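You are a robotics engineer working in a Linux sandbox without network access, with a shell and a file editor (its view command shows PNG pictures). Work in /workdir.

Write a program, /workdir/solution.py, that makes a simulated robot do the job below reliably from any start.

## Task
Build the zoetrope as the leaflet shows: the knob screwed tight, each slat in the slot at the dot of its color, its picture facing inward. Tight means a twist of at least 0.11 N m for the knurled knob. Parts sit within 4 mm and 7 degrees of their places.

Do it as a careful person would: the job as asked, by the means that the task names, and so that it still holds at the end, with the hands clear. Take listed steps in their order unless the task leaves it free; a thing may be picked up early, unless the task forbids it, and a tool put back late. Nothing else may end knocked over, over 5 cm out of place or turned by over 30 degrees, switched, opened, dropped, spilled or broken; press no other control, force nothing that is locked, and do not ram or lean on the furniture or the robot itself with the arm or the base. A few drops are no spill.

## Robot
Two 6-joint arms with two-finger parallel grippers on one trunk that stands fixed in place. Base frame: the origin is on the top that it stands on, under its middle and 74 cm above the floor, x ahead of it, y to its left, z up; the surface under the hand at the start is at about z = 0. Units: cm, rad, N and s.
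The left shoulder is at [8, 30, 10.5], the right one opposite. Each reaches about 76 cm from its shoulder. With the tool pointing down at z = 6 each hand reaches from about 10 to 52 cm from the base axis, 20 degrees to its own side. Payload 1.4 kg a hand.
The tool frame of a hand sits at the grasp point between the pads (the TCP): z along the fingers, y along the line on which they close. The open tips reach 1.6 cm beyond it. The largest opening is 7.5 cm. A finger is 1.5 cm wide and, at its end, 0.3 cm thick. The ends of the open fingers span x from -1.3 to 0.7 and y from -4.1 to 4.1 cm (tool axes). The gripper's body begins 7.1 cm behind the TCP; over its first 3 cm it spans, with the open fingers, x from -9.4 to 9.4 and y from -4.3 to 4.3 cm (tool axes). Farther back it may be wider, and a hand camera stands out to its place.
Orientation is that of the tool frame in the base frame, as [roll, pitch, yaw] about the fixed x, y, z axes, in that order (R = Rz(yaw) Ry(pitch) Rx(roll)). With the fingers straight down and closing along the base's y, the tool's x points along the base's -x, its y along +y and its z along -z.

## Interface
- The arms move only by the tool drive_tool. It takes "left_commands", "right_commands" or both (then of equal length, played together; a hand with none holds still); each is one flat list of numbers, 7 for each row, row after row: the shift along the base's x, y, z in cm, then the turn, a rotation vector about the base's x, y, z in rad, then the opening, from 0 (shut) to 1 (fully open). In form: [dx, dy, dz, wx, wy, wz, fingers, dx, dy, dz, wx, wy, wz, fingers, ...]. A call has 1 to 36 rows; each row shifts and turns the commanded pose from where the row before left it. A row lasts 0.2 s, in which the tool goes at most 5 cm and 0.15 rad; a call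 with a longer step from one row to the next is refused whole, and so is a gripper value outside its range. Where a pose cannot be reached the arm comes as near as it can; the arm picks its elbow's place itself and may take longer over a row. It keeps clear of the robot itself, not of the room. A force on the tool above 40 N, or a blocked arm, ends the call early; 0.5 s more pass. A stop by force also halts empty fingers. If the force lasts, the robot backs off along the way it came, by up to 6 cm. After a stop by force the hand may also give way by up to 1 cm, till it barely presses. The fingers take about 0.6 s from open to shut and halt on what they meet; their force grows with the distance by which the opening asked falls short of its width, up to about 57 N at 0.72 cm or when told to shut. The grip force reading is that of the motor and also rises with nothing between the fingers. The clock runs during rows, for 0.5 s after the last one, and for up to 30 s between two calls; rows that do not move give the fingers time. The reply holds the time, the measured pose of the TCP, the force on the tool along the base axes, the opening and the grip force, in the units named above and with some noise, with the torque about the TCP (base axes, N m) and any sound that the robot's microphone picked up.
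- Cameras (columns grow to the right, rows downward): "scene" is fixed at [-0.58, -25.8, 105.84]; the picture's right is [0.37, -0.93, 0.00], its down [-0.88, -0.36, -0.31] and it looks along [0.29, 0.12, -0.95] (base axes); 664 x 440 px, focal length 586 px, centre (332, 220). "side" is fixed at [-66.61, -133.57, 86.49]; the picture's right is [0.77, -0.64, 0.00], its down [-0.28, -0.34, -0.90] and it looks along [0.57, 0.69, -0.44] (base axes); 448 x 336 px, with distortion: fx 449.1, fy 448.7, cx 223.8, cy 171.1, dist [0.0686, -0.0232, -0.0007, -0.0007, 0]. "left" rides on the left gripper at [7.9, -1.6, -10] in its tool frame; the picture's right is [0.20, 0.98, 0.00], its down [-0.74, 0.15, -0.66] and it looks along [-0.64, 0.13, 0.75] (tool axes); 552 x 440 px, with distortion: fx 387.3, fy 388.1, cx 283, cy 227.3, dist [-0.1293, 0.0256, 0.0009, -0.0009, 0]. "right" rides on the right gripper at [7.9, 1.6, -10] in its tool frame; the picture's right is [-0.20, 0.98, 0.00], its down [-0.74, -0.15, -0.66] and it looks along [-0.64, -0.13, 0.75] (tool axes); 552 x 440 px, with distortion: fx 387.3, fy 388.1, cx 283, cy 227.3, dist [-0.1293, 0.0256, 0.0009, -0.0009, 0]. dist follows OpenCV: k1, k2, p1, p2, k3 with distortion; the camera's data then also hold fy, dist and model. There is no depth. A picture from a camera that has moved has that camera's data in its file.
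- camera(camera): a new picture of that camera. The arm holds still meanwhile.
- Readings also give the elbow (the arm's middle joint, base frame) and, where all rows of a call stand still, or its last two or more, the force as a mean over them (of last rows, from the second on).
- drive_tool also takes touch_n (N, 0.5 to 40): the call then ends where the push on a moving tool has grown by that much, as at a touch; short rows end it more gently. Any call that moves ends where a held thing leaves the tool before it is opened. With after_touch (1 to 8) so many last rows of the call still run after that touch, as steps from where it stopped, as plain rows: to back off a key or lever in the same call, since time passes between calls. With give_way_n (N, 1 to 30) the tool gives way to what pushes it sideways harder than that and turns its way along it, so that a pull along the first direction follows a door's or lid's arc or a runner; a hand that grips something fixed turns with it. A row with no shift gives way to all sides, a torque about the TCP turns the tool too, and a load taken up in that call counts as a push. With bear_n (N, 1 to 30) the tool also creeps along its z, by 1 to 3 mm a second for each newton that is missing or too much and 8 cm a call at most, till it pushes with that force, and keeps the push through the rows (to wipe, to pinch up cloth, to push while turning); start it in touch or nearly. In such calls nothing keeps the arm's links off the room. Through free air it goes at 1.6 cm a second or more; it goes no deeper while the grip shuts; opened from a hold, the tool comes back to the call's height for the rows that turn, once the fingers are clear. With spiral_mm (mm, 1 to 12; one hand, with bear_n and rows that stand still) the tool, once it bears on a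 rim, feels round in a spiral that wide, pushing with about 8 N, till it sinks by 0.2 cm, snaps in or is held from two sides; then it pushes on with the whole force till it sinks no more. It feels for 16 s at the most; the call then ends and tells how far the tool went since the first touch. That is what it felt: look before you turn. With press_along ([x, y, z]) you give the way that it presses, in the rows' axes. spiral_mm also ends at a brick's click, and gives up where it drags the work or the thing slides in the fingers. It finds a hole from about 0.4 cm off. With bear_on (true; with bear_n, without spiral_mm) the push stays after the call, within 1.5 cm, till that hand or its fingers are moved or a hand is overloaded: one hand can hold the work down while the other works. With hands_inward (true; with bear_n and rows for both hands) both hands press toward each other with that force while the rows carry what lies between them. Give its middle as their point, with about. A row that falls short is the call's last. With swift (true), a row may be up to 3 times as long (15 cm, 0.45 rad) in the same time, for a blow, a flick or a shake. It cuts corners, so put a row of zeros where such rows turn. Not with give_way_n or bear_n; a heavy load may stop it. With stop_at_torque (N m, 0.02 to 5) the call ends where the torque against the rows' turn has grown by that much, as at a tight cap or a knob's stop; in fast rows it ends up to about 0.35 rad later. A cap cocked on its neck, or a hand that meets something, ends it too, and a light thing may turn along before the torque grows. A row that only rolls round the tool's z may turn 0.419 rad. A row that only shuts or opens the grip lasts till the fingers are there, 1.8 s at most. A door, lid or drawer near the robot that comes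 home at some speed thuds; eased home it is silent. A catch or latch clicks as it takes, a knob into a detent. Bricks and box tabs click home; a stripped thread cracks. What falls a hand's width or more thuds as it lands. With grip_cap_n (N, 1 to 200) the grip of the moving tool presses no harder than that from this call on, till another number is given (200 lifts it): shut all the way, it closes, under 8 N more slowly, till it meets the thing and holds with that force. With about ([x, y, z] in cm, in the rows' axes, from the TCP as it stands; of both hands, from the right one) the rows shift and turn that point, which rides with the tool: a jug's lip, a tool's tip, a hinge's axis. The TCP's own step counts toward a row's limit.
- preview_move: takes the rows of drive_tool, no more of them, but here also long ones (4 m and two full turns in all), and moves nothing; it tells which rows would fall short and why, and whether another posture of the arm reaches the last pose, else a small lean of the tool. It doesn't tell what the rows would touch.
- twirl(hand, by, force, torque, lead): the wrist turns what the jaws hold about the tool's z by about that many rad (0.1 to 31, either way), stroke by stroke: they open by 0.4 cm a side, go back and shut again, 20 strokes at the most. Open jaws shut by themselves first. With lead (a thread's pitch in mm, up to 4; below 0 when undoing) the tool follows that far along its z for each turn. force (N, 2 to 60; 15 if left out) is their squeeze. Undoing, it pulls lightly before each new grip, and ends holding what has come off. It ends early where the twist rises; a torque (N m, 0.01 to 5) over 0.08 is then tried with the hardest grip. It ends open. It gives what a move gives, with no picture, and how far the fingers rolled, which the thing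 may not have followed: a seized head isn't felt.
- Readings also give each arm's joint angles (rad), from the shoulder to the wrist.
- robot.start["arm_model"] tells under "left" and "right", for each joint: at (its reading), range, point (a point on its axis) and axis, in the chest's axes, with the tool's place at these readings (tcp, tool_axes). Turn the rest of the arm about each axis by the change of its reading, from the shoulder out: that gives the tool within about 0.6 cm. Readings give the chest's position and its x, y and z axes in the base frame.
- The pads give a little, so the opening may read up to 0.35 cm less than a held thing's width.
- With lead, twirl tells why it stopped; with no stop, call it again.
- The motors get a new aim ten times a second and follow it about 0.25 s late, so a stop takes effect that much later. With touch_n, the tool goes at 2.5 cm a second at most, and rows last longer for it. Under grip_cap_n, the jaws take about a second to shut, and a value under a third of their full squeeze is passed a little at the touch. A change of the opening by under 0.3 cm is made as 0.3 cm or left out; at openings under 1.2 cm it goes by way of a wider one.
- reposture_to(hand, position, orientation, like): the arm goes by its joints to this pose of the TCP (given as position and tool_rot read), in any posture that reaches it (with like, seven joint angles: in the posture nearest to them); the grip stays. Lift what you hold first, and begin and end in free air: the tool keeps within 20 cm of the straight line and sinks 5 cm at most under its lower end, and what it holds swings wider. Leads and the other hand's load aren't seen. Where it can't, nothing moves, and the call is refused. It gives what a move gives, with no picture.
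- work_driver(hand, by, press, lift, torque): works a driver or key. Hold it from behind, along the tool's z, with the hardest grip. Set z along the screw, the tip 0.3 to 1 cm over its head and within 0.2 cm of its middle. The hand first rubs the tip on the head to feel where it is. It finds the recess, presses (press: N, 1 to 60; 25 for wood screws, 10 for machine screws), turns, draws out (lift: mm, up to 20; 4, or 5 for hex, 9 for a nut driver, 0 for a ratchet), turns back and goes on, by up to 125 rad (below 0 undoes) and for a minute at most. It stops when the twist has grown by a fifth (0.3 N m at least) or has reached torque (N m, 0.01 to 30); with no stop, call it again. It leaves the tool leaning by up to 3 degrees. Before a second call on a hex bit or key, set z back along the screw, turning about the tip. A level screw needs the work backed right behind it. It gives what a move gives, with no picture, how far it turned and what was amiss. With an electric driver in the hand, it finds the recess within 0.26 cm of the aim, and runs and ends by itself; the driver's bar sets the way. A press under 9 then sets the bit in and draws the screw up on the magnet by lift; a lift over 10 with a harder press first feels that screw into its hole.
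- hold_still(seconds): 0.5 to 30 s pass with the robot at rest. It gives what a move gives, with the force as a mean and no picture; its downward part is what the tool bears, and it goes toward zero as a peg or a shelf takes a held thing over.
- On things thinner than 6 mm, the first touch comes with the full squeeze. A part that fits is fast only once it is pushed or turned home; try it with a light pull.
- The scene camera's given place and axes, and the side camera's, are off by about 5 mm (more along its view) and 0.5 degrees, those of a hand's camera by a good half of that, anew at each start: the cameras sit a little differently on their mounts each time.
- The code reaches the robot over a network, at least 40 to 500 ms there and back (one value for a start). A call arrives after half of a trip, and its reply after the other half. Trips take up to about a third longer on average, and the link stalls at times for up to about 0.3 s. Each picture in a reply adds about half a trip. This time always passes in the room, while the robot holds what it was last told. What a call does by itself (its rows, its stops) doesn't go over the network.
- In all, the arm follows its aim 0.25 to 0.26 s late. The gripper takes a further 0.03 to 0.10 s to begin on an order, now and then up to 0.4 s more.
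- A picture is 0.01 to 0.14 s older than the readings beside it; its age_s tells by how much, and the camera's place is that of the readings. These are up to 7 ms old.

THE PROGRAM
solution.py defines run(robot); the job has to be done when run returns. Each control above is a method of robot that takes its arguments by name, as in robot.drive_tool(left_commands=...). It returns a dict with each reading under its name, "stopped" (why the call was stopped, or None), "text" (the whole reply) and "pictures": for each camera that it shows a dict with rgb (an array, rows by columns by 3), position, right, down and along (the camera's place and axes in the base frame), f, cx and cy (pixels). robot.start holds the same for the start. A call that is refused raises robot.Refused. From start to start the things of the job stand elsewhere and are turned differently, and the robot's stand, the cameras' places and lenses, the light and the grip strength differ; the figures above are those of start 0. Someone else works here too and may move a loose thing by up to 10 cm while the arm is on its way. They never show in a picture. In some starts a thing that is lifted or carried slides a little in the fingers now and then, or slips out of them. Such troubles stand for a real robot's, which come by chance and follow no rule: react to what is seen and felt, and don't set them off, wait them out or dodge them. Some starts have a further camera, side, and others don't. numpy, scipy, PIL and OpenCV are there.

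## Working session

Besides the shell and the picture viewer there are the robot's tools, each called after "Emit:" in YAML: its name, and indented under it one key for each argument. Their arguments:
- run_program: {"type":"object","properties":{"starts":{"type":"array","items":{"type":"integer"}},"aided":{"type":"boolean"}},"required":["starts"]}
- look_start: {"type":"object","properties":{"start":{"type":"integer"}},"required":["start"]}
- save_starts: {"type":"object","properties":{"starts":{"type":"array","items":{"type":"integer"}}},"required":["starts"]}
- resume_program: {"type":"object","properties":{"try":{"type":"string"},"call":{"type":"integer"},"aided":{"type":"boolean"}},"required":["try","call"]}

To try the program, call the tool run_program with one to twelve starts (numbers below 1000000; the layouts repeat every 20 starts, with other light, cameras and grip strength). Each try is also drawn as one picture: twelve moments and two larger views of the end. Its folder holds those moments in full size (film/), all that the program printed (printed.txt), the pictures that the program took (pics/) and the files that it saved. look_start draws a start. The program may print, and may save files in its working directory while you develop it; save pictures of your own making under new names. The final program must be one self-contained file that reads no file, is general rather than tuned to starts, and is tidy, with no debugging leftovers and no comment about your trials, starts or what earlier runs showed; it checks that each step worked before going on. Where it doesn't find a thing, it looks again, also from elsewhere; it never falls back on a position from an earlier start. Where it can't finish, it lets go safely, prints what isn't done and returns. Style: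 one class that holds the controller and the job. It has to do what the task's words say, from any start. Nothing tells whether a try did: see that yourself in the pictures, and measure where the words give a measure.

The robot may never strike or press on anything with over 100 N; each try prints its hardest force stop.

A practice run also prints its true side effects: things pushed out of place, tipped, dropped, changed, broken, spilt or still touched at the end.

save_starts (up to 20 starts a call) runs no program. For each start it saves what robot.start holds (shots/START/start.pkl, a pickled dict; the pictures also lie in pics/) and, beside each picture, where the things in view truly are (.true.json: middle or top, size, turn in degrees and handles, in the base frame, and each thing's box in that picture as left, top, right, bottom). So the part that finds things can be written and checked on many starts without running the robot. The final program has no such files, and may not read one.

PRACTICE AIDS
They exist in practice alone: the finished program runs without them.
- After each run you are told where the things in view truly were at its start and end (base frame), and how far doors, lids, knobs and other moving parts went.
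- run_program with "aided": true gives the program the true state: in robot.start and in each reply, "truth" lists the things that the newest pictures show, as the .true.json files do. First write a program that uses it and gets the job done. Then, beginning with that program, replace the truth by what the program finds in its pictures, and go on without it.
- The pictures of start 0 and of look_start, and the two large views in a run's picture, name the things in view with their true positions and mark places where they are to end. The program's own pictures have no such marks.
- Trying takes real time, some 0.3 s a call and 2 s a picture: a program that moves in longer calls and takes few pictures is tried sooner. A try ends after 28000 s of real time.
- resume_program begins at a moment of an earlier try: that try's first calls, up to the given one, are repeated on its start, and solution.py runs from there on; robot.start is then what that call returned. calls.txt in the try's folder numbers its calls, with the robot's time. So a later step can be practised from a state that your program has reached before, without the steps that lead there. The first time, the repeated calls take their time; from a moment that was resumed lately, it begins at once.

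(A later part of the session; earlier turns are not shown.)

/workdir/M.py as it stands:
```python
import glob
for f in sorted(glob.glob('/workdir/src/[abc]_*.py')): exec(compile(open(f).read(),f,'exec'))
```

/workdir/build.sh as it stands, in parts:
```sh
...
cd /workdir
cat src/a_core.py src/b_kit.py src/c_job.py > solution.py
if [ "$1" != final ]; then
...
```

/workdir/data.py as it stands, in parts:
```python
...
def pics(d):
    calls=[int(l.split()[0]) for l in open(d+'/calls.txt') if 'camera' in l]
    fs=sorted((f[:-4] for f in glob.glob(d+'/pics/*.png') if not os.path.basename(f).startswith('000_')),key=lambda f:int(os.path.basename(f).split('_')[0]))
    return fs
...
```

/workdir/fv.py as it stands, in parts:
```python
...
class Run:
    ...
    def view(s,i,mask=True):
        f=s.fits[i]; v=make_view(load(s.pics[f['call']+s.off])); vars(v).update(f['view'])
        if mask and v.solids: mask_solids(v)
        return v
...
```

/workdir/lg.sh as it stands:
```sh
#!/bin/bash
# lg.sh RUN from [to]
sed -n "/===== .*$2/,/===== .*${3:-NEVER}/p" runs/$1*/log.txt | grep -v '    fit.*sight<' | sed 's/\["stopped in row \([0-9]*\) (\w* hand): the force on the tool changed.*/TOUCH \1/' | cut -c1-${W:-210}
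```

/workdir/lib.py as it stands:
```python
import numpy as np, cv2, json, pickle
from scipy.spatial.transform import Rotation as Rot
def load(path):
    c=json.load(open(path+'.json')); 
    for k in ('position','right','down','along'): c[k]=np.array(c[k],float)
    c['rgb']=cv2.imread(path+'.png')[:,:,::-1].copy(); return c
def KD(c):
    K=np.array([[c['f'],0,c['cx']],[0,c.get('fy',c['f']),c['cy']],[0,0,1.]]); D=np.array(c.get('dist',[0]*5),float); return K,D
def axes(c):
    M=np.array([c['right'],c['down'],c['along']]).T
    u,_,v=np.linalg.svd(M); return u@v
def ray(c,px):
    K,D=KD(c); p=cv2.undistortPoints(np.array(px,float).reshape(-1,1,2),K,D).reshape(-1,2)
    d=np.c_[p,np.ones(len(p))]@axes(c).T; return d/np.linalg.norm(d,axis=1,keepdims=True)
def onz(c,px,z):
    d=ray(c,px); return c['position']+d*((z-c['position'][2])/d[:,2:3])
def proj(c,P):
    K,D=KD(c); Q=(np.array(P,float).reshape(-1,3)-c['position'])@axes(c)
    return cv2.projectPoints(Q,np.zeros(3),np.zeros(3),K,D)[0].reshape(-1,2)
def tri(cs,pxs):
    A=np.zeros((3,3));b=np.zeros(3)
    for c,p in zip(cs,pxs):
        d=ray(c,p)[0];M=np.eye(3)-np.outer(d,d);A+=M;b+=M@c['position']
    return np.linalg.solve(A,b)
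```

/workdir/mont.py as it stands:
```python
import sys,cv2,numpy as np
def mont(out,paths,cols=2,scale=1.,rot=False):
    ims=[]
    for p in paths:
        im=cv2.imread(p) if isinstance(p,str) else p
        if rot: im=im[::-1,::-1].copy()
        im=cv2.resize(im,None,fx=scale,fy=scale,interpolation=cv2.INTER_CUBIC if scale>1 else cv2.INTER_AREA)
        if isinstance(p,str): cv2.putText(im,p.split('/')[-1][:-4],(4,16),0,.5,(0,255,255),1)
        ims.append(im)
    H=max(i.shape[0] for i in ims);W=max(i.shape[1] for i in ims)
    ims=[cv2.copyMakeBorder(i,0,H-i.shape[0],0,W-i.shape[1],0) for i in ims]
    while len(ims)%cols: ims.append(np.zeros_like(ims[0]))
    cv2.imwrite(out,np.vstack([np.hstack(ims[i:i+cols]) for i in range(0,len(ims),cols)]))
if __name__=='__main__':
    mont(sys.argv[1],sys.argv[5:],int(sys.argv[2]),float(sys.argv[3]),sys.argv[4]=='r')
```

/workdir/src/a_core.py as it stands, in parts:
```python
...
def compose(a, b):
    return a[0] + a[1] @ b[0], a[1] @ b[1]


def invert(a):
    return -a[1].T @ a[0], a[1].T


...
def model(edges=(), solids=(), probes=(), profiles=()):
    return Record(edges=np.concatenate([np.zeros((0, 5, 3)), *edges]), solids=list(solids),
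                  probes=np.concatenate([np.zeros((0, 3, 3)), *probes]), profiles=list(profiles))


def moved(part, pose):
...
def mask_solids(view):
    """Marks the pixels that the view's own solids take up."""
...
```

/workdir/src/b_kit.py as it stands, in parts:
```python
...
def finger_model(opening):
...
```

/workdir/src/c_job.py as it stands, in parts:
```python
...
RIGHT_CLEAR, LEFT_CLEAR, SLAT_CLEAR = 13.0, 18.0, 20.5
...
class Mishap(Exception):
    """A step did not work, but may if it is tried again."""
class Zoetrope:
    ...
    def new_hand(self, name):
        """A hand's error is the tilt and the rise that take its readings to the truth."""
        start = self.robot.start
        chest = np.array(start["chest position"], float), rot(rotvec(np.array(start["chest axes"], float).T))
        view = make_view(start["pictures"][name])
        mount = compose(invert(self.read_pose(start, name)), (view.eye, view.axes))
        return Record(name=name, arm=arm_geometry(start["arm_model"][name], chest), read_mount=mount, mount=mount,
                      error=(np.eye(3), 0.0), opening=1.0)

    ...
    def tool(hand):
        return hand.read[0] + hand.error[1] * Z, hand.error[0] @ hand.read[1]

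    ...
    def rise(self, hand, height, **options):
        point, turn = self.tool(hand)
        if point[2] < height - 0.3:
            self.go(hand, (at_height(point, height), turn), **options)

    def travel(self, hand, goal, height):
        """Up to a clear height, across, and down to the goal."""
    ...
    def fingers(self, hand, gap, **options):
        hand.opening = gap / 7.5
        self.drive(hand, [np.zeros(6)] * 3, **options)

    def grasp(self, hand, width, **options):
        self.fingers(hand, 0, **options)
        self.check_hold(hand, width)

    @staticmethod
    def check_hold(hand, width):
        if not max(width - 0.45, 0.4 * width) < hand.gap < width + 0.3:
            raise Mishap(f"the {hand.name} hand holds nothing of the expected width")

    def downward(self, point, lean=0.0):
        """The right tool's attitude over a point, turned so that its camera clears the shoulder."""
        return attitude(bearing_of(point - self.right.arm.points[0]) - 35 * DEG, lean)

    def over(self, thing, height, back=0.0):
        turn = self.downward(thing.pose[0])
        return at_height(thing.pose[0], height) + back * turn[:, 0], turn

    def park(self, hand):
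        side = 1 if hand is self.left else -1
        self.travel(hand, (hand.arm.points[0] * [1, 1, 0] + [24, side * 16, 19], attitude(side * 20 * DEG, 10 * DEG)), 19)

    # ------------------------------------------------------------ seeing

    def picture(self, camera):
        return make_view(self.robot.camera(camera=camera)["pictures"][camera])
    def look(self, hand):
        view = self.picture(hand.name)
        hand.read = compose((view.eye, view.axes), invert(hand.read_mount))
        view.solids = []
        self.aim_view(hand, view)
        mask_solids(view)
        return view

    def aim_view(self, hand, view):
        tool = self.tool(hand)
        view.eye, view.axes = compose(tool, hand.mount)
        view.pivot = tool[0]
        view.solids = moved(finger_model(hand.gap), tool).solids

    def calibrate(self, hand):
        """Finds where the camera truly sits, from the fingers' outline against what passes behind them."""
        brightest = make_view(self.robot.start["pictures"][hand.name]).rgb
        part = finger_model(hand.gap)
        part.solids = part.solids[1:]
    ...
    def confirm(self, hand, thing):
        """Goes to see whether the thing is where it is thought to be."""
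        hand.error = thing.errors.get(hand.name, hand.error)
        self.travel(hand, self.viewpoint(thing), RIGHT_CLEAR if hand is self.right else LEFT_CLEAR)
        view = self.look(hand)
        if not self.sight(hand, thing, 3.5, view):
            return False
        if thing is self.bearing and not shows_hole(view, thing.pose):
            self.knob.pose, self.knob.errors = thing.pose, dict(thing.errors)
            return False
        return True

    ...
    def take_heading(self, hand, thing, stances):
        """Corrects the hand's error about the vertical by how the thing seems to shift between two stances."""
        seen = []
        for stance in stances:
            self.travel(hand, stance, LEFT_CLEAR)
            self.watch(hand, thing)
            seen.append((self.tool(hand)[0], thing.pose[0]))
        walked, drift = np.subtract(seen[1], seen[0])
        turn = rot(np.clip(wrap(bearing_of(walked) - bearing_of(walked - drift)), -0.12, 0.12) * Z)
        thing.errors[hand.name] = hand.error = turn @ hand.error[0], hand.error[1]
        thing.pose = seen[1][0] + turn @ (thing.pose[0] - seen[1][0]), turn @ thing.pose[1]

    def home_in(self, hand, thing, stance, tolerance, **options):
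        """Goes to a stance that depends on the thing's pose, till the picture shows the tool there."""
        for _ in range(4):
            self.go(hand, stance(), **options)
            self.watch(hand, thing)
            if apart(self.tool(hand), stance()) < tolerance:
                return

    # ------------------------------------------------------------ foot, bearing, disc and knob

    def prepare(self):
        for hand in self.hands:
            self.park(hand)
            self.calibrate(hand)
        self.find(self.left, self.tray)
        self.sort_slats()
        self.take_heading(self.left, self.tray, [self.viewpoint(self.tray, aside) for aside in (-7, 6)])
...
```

```bash
cd /workdir && ./lg.sh 012_start4 tightening turning | grep -v '    fit.*disc' | cut -c1-250; ./lg.sh 012_start4 orange | grep -v '    fit.*disc' | grep -v '    fit.*tray' | head -70
```

```text
[99 t141] ===== tightening the knob
[100 t180] twirl r tighten_knob<tighten_knob<f 1 d [0 0 0] p [20.11, -6.84, 10.78] F [-0.1, -0.1, 0.8] o 3.92 {'hand': 'right', 'by': 10, 'force': 15, 'torque': 0.16, 'lead': 1.0} ['fingers rolled: 10.001', 'st
[101 t182]  r fingers<tighten_knob<tighten_knob 3 d [0. 0. 0.] p [20.11, -6.81, 10.73] F [-0.2, -0.7, 0.4] o 4.82   
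[102 t183]  r home_in<tighten_knob<tighten_knob 6 d [ 0.09 -0.33 -0.68] p [20.26, -7.07, 10.04] F [1.8, 0.4, -0.6] o 4.82 {'touch_n': 12}  
[103 t183]   sight disc True [20.13 -7.04  5.49] yaw 76.0 err [-1.8 -0.9 -0. ] -0.10 tool [20.24 -7.11  9.92]
[104 t224] twirl r tighten_knob<tighten_knob<f 1 d [0 0 0] p [20.1, -6.91, 10.36] F [-0.2, -1.5, 0.0] o 4.0 {'hand': 'right', 'by': 10, 'force': 15, 'torque': 0.16, 'lead': 1.0} ['fingers rolled: 10.001', 'stro
[105 t226]  r fingers<tighten_knob<tighten_knob 3 d [0. 0. 0.] p [20.08, -6.86, 10.36] F [1.2, 1.1, 0.7] o 4.8   
[106 t228]  r home_in<tighten_knob<tighten_knob 6 d [ 0.05 -0.18 -0.27] p [20.18, -6.95, 10.16] F [-1.0, -0.9, 0.0] o 4.8 {'touch_n': 12}  
[107 t228]   sight disc True [20.14 -7.05  5.49] yaw 76.0 err [-1.7 -0.9 -0. ] -0.09 tool [20.12 -6.95 10.07]
[108 t270] twirl r tighten_knob<tighten_knob<f 1 d [0 0 0] p [20.11, -6.96, 10.56] F [0.5, 0.8, 0.6] o 4.0 {'hand': 'right', 'by': 10, 'force': 15, 'torque': 0.16, 'lead': 1.0} ['fingers rolled: 10.001', 'strok
[109 t271]  r fingers<tighten_knob<tighten_knob 3 d [0. 0. 0.] p [20.12, -6.87, 10.57] F [-0.9, -2.2, 0.0] o 4.8   
[110 t273]  r home_in<tighten_knob<tighten_knob 6 d [ 0.02 -0.18 -0.49] p [20.21, -6.93, 10.11] F [0.2, -1.3, -1.4] o 4.8 {'touch_n': 12}  
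[111 t273]   sight disc True [20.13 -7.05  5.49] yaw 75.9 err [-1.7 -1.  -0. ] -0.07 tool [20.16 -6.96 10.05]
[112 t321] twirl r tighten_knob<tighten_knob<f 1 d [0 0 0] p [20.21, -6.88, 10.39] F [0.2, 1.1, -0.1] o 3.82 {'hand': 'right', 'by': 10, 'force': 15, 'torque': 0.16, 'lead': 1.0} ['fingers rolled: 7.522', 'stro
[113 t322]  r fingers<tighten_knob<tighten_knob 3 d [0. 0. 0.] p [20.2, -6.87, 10.39] F [0.2, 0.6, -0.1] o 4.82   
[114 t324]  r rise<tighten_knob<tighten_knob 2 d [0.   0.   2.68] p [20.21, -6.81, 13.04] F [-1.1, -1.8, -0.6] o 4.82   
[115 t328]  r home_in<tighten_knob<f 17 d [-0.08 -0.24 -2.98] p [20.25, -7.01, 10.05] F [0.1, 0.8, 1.0] o 4.82 {'touch_n': 12}  
[116 t328]   sight disc True [20.24 -7.11  5.49] yaw 75.6 err [-1.7 -0.9 -0. ] -0.06 tool [20.22 -7.02  9.96]
[117 t328] KNOB {'name': 'knurled knob', 'centre': [20.5, -7.4, 9.1], 'size': [2.6, 2.6, 2.1], 'yaw': -170.0, 'tilt': 0, 'foot_top_z': [8.0, 10.1]} {'name': 'zoetrope foot', 'centre': [20.5, -7.4, 4.6], 'size':
[118 t330]  r fingers<grasp<tighten_knob 3 d [0. 0. 0.] p [20.26, -7.1, 10.01] F [-1.0, -0.6, 0.4] o 2.44   
[119 t331]  r tighten_knob<f<<module> 3 d [0. 0. 0.] p [20.25, -7.1, 10.01] F [-0.3, 0.8, 1.3] o 2.44   
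[120 t331] KNOB [-0.02, -0.03, 0.25] [1.538, 0.504] -170.0 6.0
[121 t333]  r fingers<tighten_knob<f 3 d [0. 0. 0.] p [20.23, -7.01, 10.04] F [-0.3, -0.1, -0.2] o 4.82   
[122 t334]  r rise<tighten_knob<f 2 d [0.   0.   3.02] p [20.26, -7.06, 12.98] F [-1.3, -1.8, -0.7] o 4.82   
[122 t334] ===== turning the disc
[136 t356] ===== mounting the orange slat
[137 t362]  l travel<take_slat<mount_slat 23 d [  8.34 -23.66  -5.64] p [38.56, 22.35, 13.33] F [1.4, -0.2, 1.2] o 3.6   
[138 t362]   sight slat tray True [28.51 14.92  0.4 ] yaw 0.1 err [0.  2.2 2.4] -0.03 tool [38.63 22.38 13.27]
[139 t363]  l home_in<take_slat<mount_slat 1 d [-0.22 -0.26 -0.27] p [38.33, 22.05, 13.07] F [2.3, 0.0, 0.8] o 3.6   
[140 t363]   sight slat tray True [28.48 14.88  0.4 ] yaw 0.1 err [-0.1  2.3  2.4] -0.06 tool [38.39 22.04 12.95]
[141 t365]  l home_in<take_slat<mount_slat 2 d [-0.02  0.06 -4.15] p [38.21, 22.1, 9.01] F [0.8, 0.5, 0.3] o 3.6 {'touch_n': 12}  
[142 t365]   sight slat tray True [28.54 14.94  0.4 ] yaw 0.2 err [0.1 2.2 2.4] -0.01 tool [38.27 22.13  8.99]
[143 t367]  l home_in<take_slat<mount_slat 1 d [ 0.14  0.05 -0.19] p [38.43, 22.21, 8.77] F [1.8, -0.4, 0.3] o 3.6 {'touch_n': 12}  
[144 t367]   sight slat tray True [28.58 15.03  0.4 ] yaw 0.3 err [0.1 2.2 2.4] -0.01 tool [38.49 22.23  8.72]
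[145 t368]  l fingers<grasp<take_slat 3 d [0. 0. 0.] p [38.42, 22.2, 8.76] F [0.4, -0.1, -0.2] o 0.3   
[146 t370]  l take_slat<mount_slat<f 4 d [0.  0.  2.2] p [38.33, 22.15, 10.84] F [-0.3, 0.8, -0.9] o 0.3   
[147 t374]  l travel<insert_slat<mount_slat 17 d [-11.96 -22.17   5.75] p [26.33, -0.07, 16.66] F [0.8, -2.3, -0.3] o 0.3   
[148 t375]  l home_in<insert_slat<mount_slat 1 d [-0.63 -0.7  -0.37] p [25.67, -0.71, 16.3] F [0.0, -0.6, 0.7] o 0.3   
[149 t375]   sight disc True [20.57 -8.11  5.49] yaw 83.0 err [1.1 1.  2.4] -0.38 tool [25.69 -0.69 15.91]
[150 t376]  l home_in<insert_slat<mount_slat 1 d [ 0.48 -1.22  0.37] p [26.13, -2.02, 16.66] F [-0.7, 0.2, 0.4] o 0.3   
[151 t376]   sight disc True [20.68 -8.03  5.49] yaw 83.1 err [1.2 1.  2.4] -0.38 tool [26.18 -2.   16.26]
[152 t378]  l home_in<insert_slat<mount_slat 1 d [-0.94 -0.91 -0.58] p [25.16, -2.82, 16.1] F [1.7, -1.4, 0.4] o 0.3   
[153 t378]   sight disc True [20.54 -8.12  5.49] yaw 83.0 err [1.3 1.  2.4] -0.43 tool [25.21 -2.84 15.64]
[154 t379]  l home_in<insert_slat<mount_slat 1 d [-0.1  -0.18  0.03] p [25.14, -2.97, 16.09] F [-1.2, 1.3, -1.6] o 0.3   
[155 t379]   sight disc True [20.49 -8.12  5.49] yaw 83.0 err [1.3 1.1 2.4] -0.48 tool [25.16 -2.98 15.66]
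[156 t380]  l home_in<insert_slat<mount_slat 1 d [-0.1  -0.03  0.02] p [25.06, -3.06, 16.14] F [0.6, -0.2, 0.3] o 0.3   
[157 t380]   sight disc True [20.49 -8.11  5.49] yaw 83.0 err [1.3 1.1 2.4] -0.44 tool [25.06 -3.04 15.67]
[158 t383]  l insert_slat<mount_slat<f 6 d [ 0.    0.   -2.27] p [25.02, -3.02, 14.22] F [-0.9, 1.3, -0.8] o 0.3 {'touch_n': 8} TOUCH 6
[159 t385]  l drag<bring_round<mount_slat 7 d [ 2.04 -3.28  0.15] p [27.17, -6.28, 14.44] F [-1.1, 2.1, -0.4] o 0.3   
[160 t386]  l fingers<release_slat<bring_round 3 d [0. 0. 0.] p [27.16, -6.29, 14.44] F [-0.4, 0.2, 0.3] o 2.0   
[161 t387]  l rise<release_slat<bring_round 2 d [0. 0. 4.] p [27.12, -6.28, 18.42] F [-1.5, 3.1, -1.2] o 2.0   
[161 t387] ===== mounting the red slat
[162 t391]  l travel<take_slat<mount_slat 12 d [-1.84 21.49 -5.11] p [25.36, 15.25, 13.23] F [1.4, -1.4, 1.1] o 3.6   
[163 t391]   sight slat tray True [28.47 14.81  0.4 ] yaw 0.4 err [1.  1.9 2.4] -0.14 tool [25.43 15.29 13.05]
[164 t392]  l home_in<take_slat<mount_slat 1 d [-0.26 -0.3  -0.05] p [25.11, 14.99, 13.2] F [-0.3, -0.1, 0.7] o 3.6   
[165 t392]   sight slat tray True [28.41 14.7   0.4 ] yaw 0.2 err [1.  1.9 2.4] -0.15 tool [25.16 14.99 13.02]
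[166 t394]  l home_in<take_slat<mount_slat 2 d [-0.06 -0.1  -4.22] p [25.01, 14.88, 8.98] F [0.2, -0.7, 0.3] o 3.6 {'touch_n': 12}  
[167 t394]   sight slat tray True [28.42 14.79  0.4 ] yaw 0.5 err [1.1 2.1 2.4] -0.15 tool [25.06 14.9   8.79]
[168 t396]  l fingers<grasp<take_slat 3 d [0. 0. 0.] p [25.06, 14.83, 8.95] F [-0.9, 0.9, -0.8] o 0.3   
[169 t398]  l take_slat<mount_slat<f 4 d [0.  0.  2.2] p [25.1, 14.79, 11.1] F [-0.6, 1.1, -2.1] o 0.3   
[170 t402]  l travel<insert_slat<mount_slat 15 d [  1.3  -15.64   5.99] p [26.27, -0.88, 17.09] F [0.8, -0.6, 1.3] o 0.3   
[171 t403]  l home_in<insert_slat<mount_slat 1 d [-0.52 -0.73 -0.3 ] p [25.64, -1.54, 16.8] F [-1.2, 1.8, 0.0] o 0.3   
[172 t403]   sight disc True [20.52 -8.08  5.49] yaw 50.7 err [1.  1.  2.4] -0.44 tool [25.64 -1.55 16.36]
[173 t404]  l home_in<insert_slat<mount_slat 1 d [-0.89 -1.14 -0.61] p [24.84, -2.72, 16.18] F [-0.7, 2.2, -0.7] o 0.3   
[174 t404]   sight disc True [20.48 -8.06  5.49] yaw 50.7 err [1.1 1.1 2.4] -0.48 tool [24.83 -2.7  15.71]
[175 t405]  l home_in<insert_slat<mount_slat 1 d [-0.12  0.04  0.04] p [24.74, -2.72, 16.17] F [0.5, -1.2, 0.9] o 0.3   
[176 t405]   sight disc True [20.51 -8.03  5.49] yaw 50.7 err [1.2 1.  2.4] -0.45 tool [24.76 -2.69 15.7 ]
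[177 t408]  l insert_slat<mount_slat<f 6 d [ 0.    0.   -2.27] p [24.74, -2.65, 14.23] F [-0.3, 1.3, 2.6] o 0.3 {'touch_n': 8} TOUCH 6
[178 t410]  l drag<bring_round<mount_slat 8 d [ 2.38 -3.59  0.15] p [27.13, -6.25, 14.44] F [-1.1, 1.9, -1.1] o 0.3   
[179 t411]  l fingers<release_slat<bring_round 3 d [0. 0. 0.] p [27.08, -6.28, 14.45] F [-1.5, 1.3, -0.5] o 2.0   
[180 t412]  l rise<release_slat<bring_round 2 d [0. 0. 4.] p [27.12, -6.24, 18.4] F [-2.5, 2.1, -2.3] o 2.0   
[180 t412] ===== mounting the white slat
[181 t416]  l travel<take_slat<mount_slat 15 d [-2.07 28.2  -4.95] p [25.04, 21.87, 13.49] F [0.3, 0.8, 0.3] o 3.6   
[182 t416]   sight slat tray True [28.46 14.9   0.4 ] yaw 0.2 err [0.2 2.2 2.4] -0.05 tool [25.09 21.9  13.41]
[183 t418]  l home_in<take_slat<mount_slat 1 d [ 0.04  0.19 -0.41] p [25.13, 22.01, 13.04] F [0.8, -0.4, 1.4] o 3.6   
[184 t418]   sight slat tray True [28.52 14.96  0.4 ] yaw 0.3 err [0.3 2.1 2.4] -0.07 tool [25.17 22.04 12.97]
[185 t420]  l home_in<take_slat<mount_slat 2 d [ 0.01  0.11 -4.17] p [25.01, 22.07, 8.99] F [1.2, 1.2, -0.3] o 3.6 {'touch_n': 12}  
[186 t420]   sight slat tray True [28.52 14.93  0.4 ] yaw 0.2 err [0.3 2.  2.4] -0.04 tool [25.07 22.09  8.93]
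[187 t422]  l fingers<grasp<take_slat 3 d [0. 0. 0.] p [25.06, 22.1, 8.94] F [1.0, -0.5, 0.0] o 0.3   
[188 t424]  l take_slat<mount_slat<f 4 d [0.  0.  2.2] p [25.16, 22.11, 11.02] F [0.5, -0.6, -1.3] o 0.3   
[189 t428]  l travel<insert_slat<mount_slat 16 d [  1.22 -22.86   6.22] p [26.34, -0.67, 17.26] F [1.4, -1.6, 0.4] o 0.3   
[190 t428]  l home_in<insert_slat<mount_slat 1 d [-0.6  -0.85 -0.32] p [25.69, -1.55, 17.03] F [-1.4, 2.6, -1.7] o 0.3   
[191 t428]   sight disc True [20.57 -8.1   5.49] yaw 15.3 err [0.9 1.  2.4] -0.47 tool [25.73 -1.54 16.56]
[192 t430]  l home_in<insert_slat<mount_slat 1 d [-1.01 -1.1  -0.67] p [24.69, -2.58, 16.37] F [-0.7, 2.3, -1.4] o 0.3   
[193 t430]   sight disc True [20.57 -8.05  5.49] yaw 15.4 err [1.1 1.  2.4] -0.46 tool [24.7  -2.61 15.91]
[194 t432]  l insert_slat<mount_slat<f 6 d [ 0.    0.   -2.27] p [24.6, -2.67, 14.36] F [-1.0, 0.3, 0.5] o 0.3 {'touch_n': 8} TOUCH 6
[195 t434]  l drag<bring_round<mount_slat 8 d [ 2.44 -3.55  0.15] p [27.16, -6.25, 14.49] F [-0.9, 3.1, -0.9] o 0.3   
[196 t436]  l fingers<release_slat<bring_round 3 d [0. 0. 0.] p [27.14, -6.21, 14.42] F [0.7, -1.1, -0.2] o 2.0   
[197 t437]  l rise<release_slat<bring_round 2 d [0.   0.   4.04] p [27.1, -6.2, 18.48] F [-0.6, 2.5, -1.8] o 2.0   
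[198 t442]  l travel<park<<module> 23 d [ 2.9  52.2   0.98] p [30.09, 46.12, 19.36] F [-0.2, 0.2, -0.8] o 2.0   
```

```bash
cd /workdir && python3 - <<'E'
from fv import *
R=Run('012_start4')
fs=[R.pics[c] for c in (144,149,157,176,193,167)]
import mont
mont.mont('v/a.png',[f+'.png' for f in fs],3,1.0,True)
E
```

```text
(no output)
```

View /workdir/v/a.png

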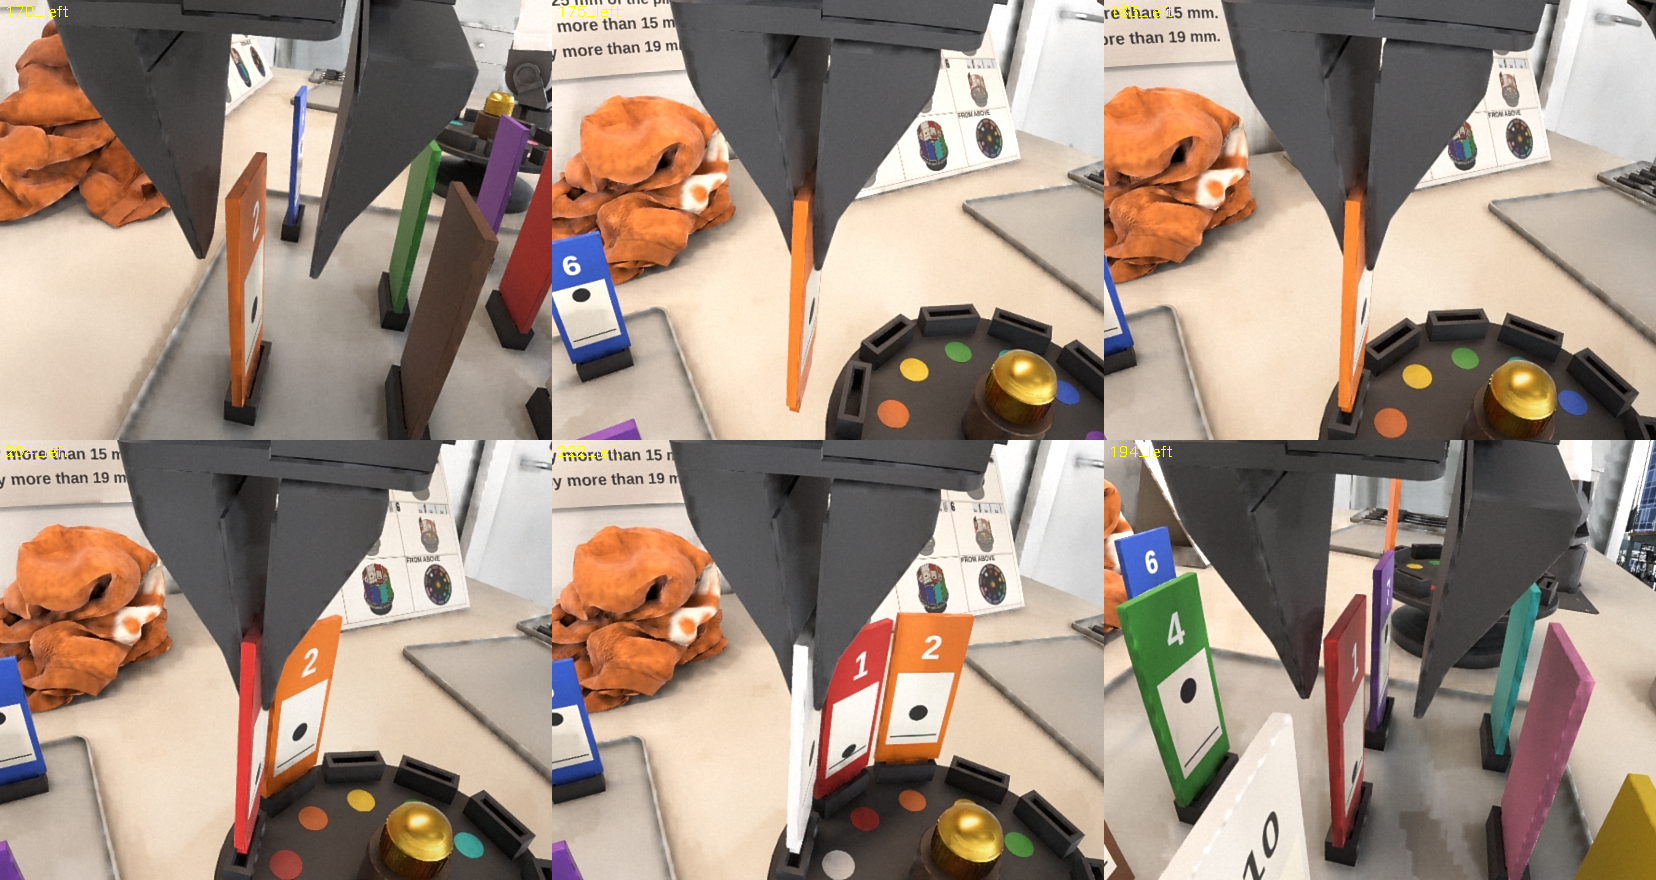

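```bash
cd /workdir && python3 - <<'E'
p='src/c_job.py'; s=open(p).read()
head=s[:s.index('    # ------------------------------------------------------------ foot, bearing, disc and knob')]
head=head.replace('''                      error=(np.eye(3), 0.0), opening=1.0)''','''                      error=(np.eye(3), 0.0), opening=1.0, load=None,
                      clear=LEFT_CLEAR if name == "left" else RIGHT_CLEAR)''')
old=head[head.index('    def grasp(self'):head.index('    def downward(self')]
head=head.replace(old,'''    def grasp(self, hand, width, **options):
        self.fingers(hand, 0, **options)
        if not self.feels(hand, width):
            raise Mishap(f"the {hand.name} hand grasped nothing of the expected width")

    @staticmethod
    def feels(hand, width):
        return max(width - 0.45, 0.4 * width) < hand.gap < width + 0.3

    def check_hold(self, hand):
        if not self.feels(hand, hand.load.width):
            raise Mishap(f"the {hand.load.name} slipped out of the {hand.name} hand")

    def held(self, hand):
        return compose(self.tool(hand), hand.load.grip)

    def release(self, hand):
        """Opens a little and goes straight up."""
        if hand.opening == 0:
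            self.fingers(hand, min(hand.gap + 1.9, 7.5), grip_cap_n=200)
        hand.load = None
        self.rise(hand, hand.clear)

''')
head=head.replace("RIGHT_CLEAR if hand is self.right else LEFT_CLEAR)\n        view","hand.clear)\n        view")
head=head.replace("self.travel(hand, stance, LEFT_CLEAR)","self.travel(hand, stance, hand.clear)")
head=head.replace('''        self.aim_view(hand, view)
        mask_solids(view)
        return view
''','''        self.aim_view(hand, view)
        if hand.load:
            self.follow_load(hand, view)
            self.aim_view(hand, view)
        mask_solids(view)
        return view

    def follow_load(self, hand, view):
        """Finds where the held part is now; it may have slid in the fingers."""
        self.check_hold(hand)
        found = hand.load.locate(view, self.held(hand))
        if found.share > 0.5:
            hand.load.grip = compose(invert(self.tool(hand)), found.pose)
''')
head=head.replace('''        view.solids = moved(finger_model(hand.gap), tool).solids
''','''        view.solids = moved(finger_model(hand.gap), tool).solids
        if hand.load:
            view.solids += moved(model(solids=hand.load.solids), self.held(hand)).solids
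''')
open('src/c_job.py','w').write(head)
E
sed -n '/def look/,/def calibrate/p' src/c_job.py
```

```text
    def look(self, hand):
        view = self.picture(hand.name)
        hand.read = compose((view.eye, view.axes), invert(hand.read_mount))
        view.solids = []
        self.aim_view(hand, view)
        if hand.load:
            self.follow_load(hand, view)
            self.aim_view(hand, view)
        mask_solids(view)
        return view

    def follow_load(self, hand, view):
        """Finds where the held part is now; it may have slid in the fingers."""
        self.check_hold(hand)
        found = hand.load.locate(view, self.held(hand))
        if found.share > 0.5:
            hand.load.grip = compose(invert(self.tool(hand)), found.pose)

    def aim_view(self, hand, view):
        tool = self.tool(hand)
        view.eye, view.axes = compose(tool, hand.mount)
        view.pivot = tool[0]
        view.solids = moved(finger_model(hand.gap), tool).solids
        if hand.load:
            view.solids += moved(model(solids=hand.load.solids), self.held(hand)).solids

    def calibrate(self, hand):
```

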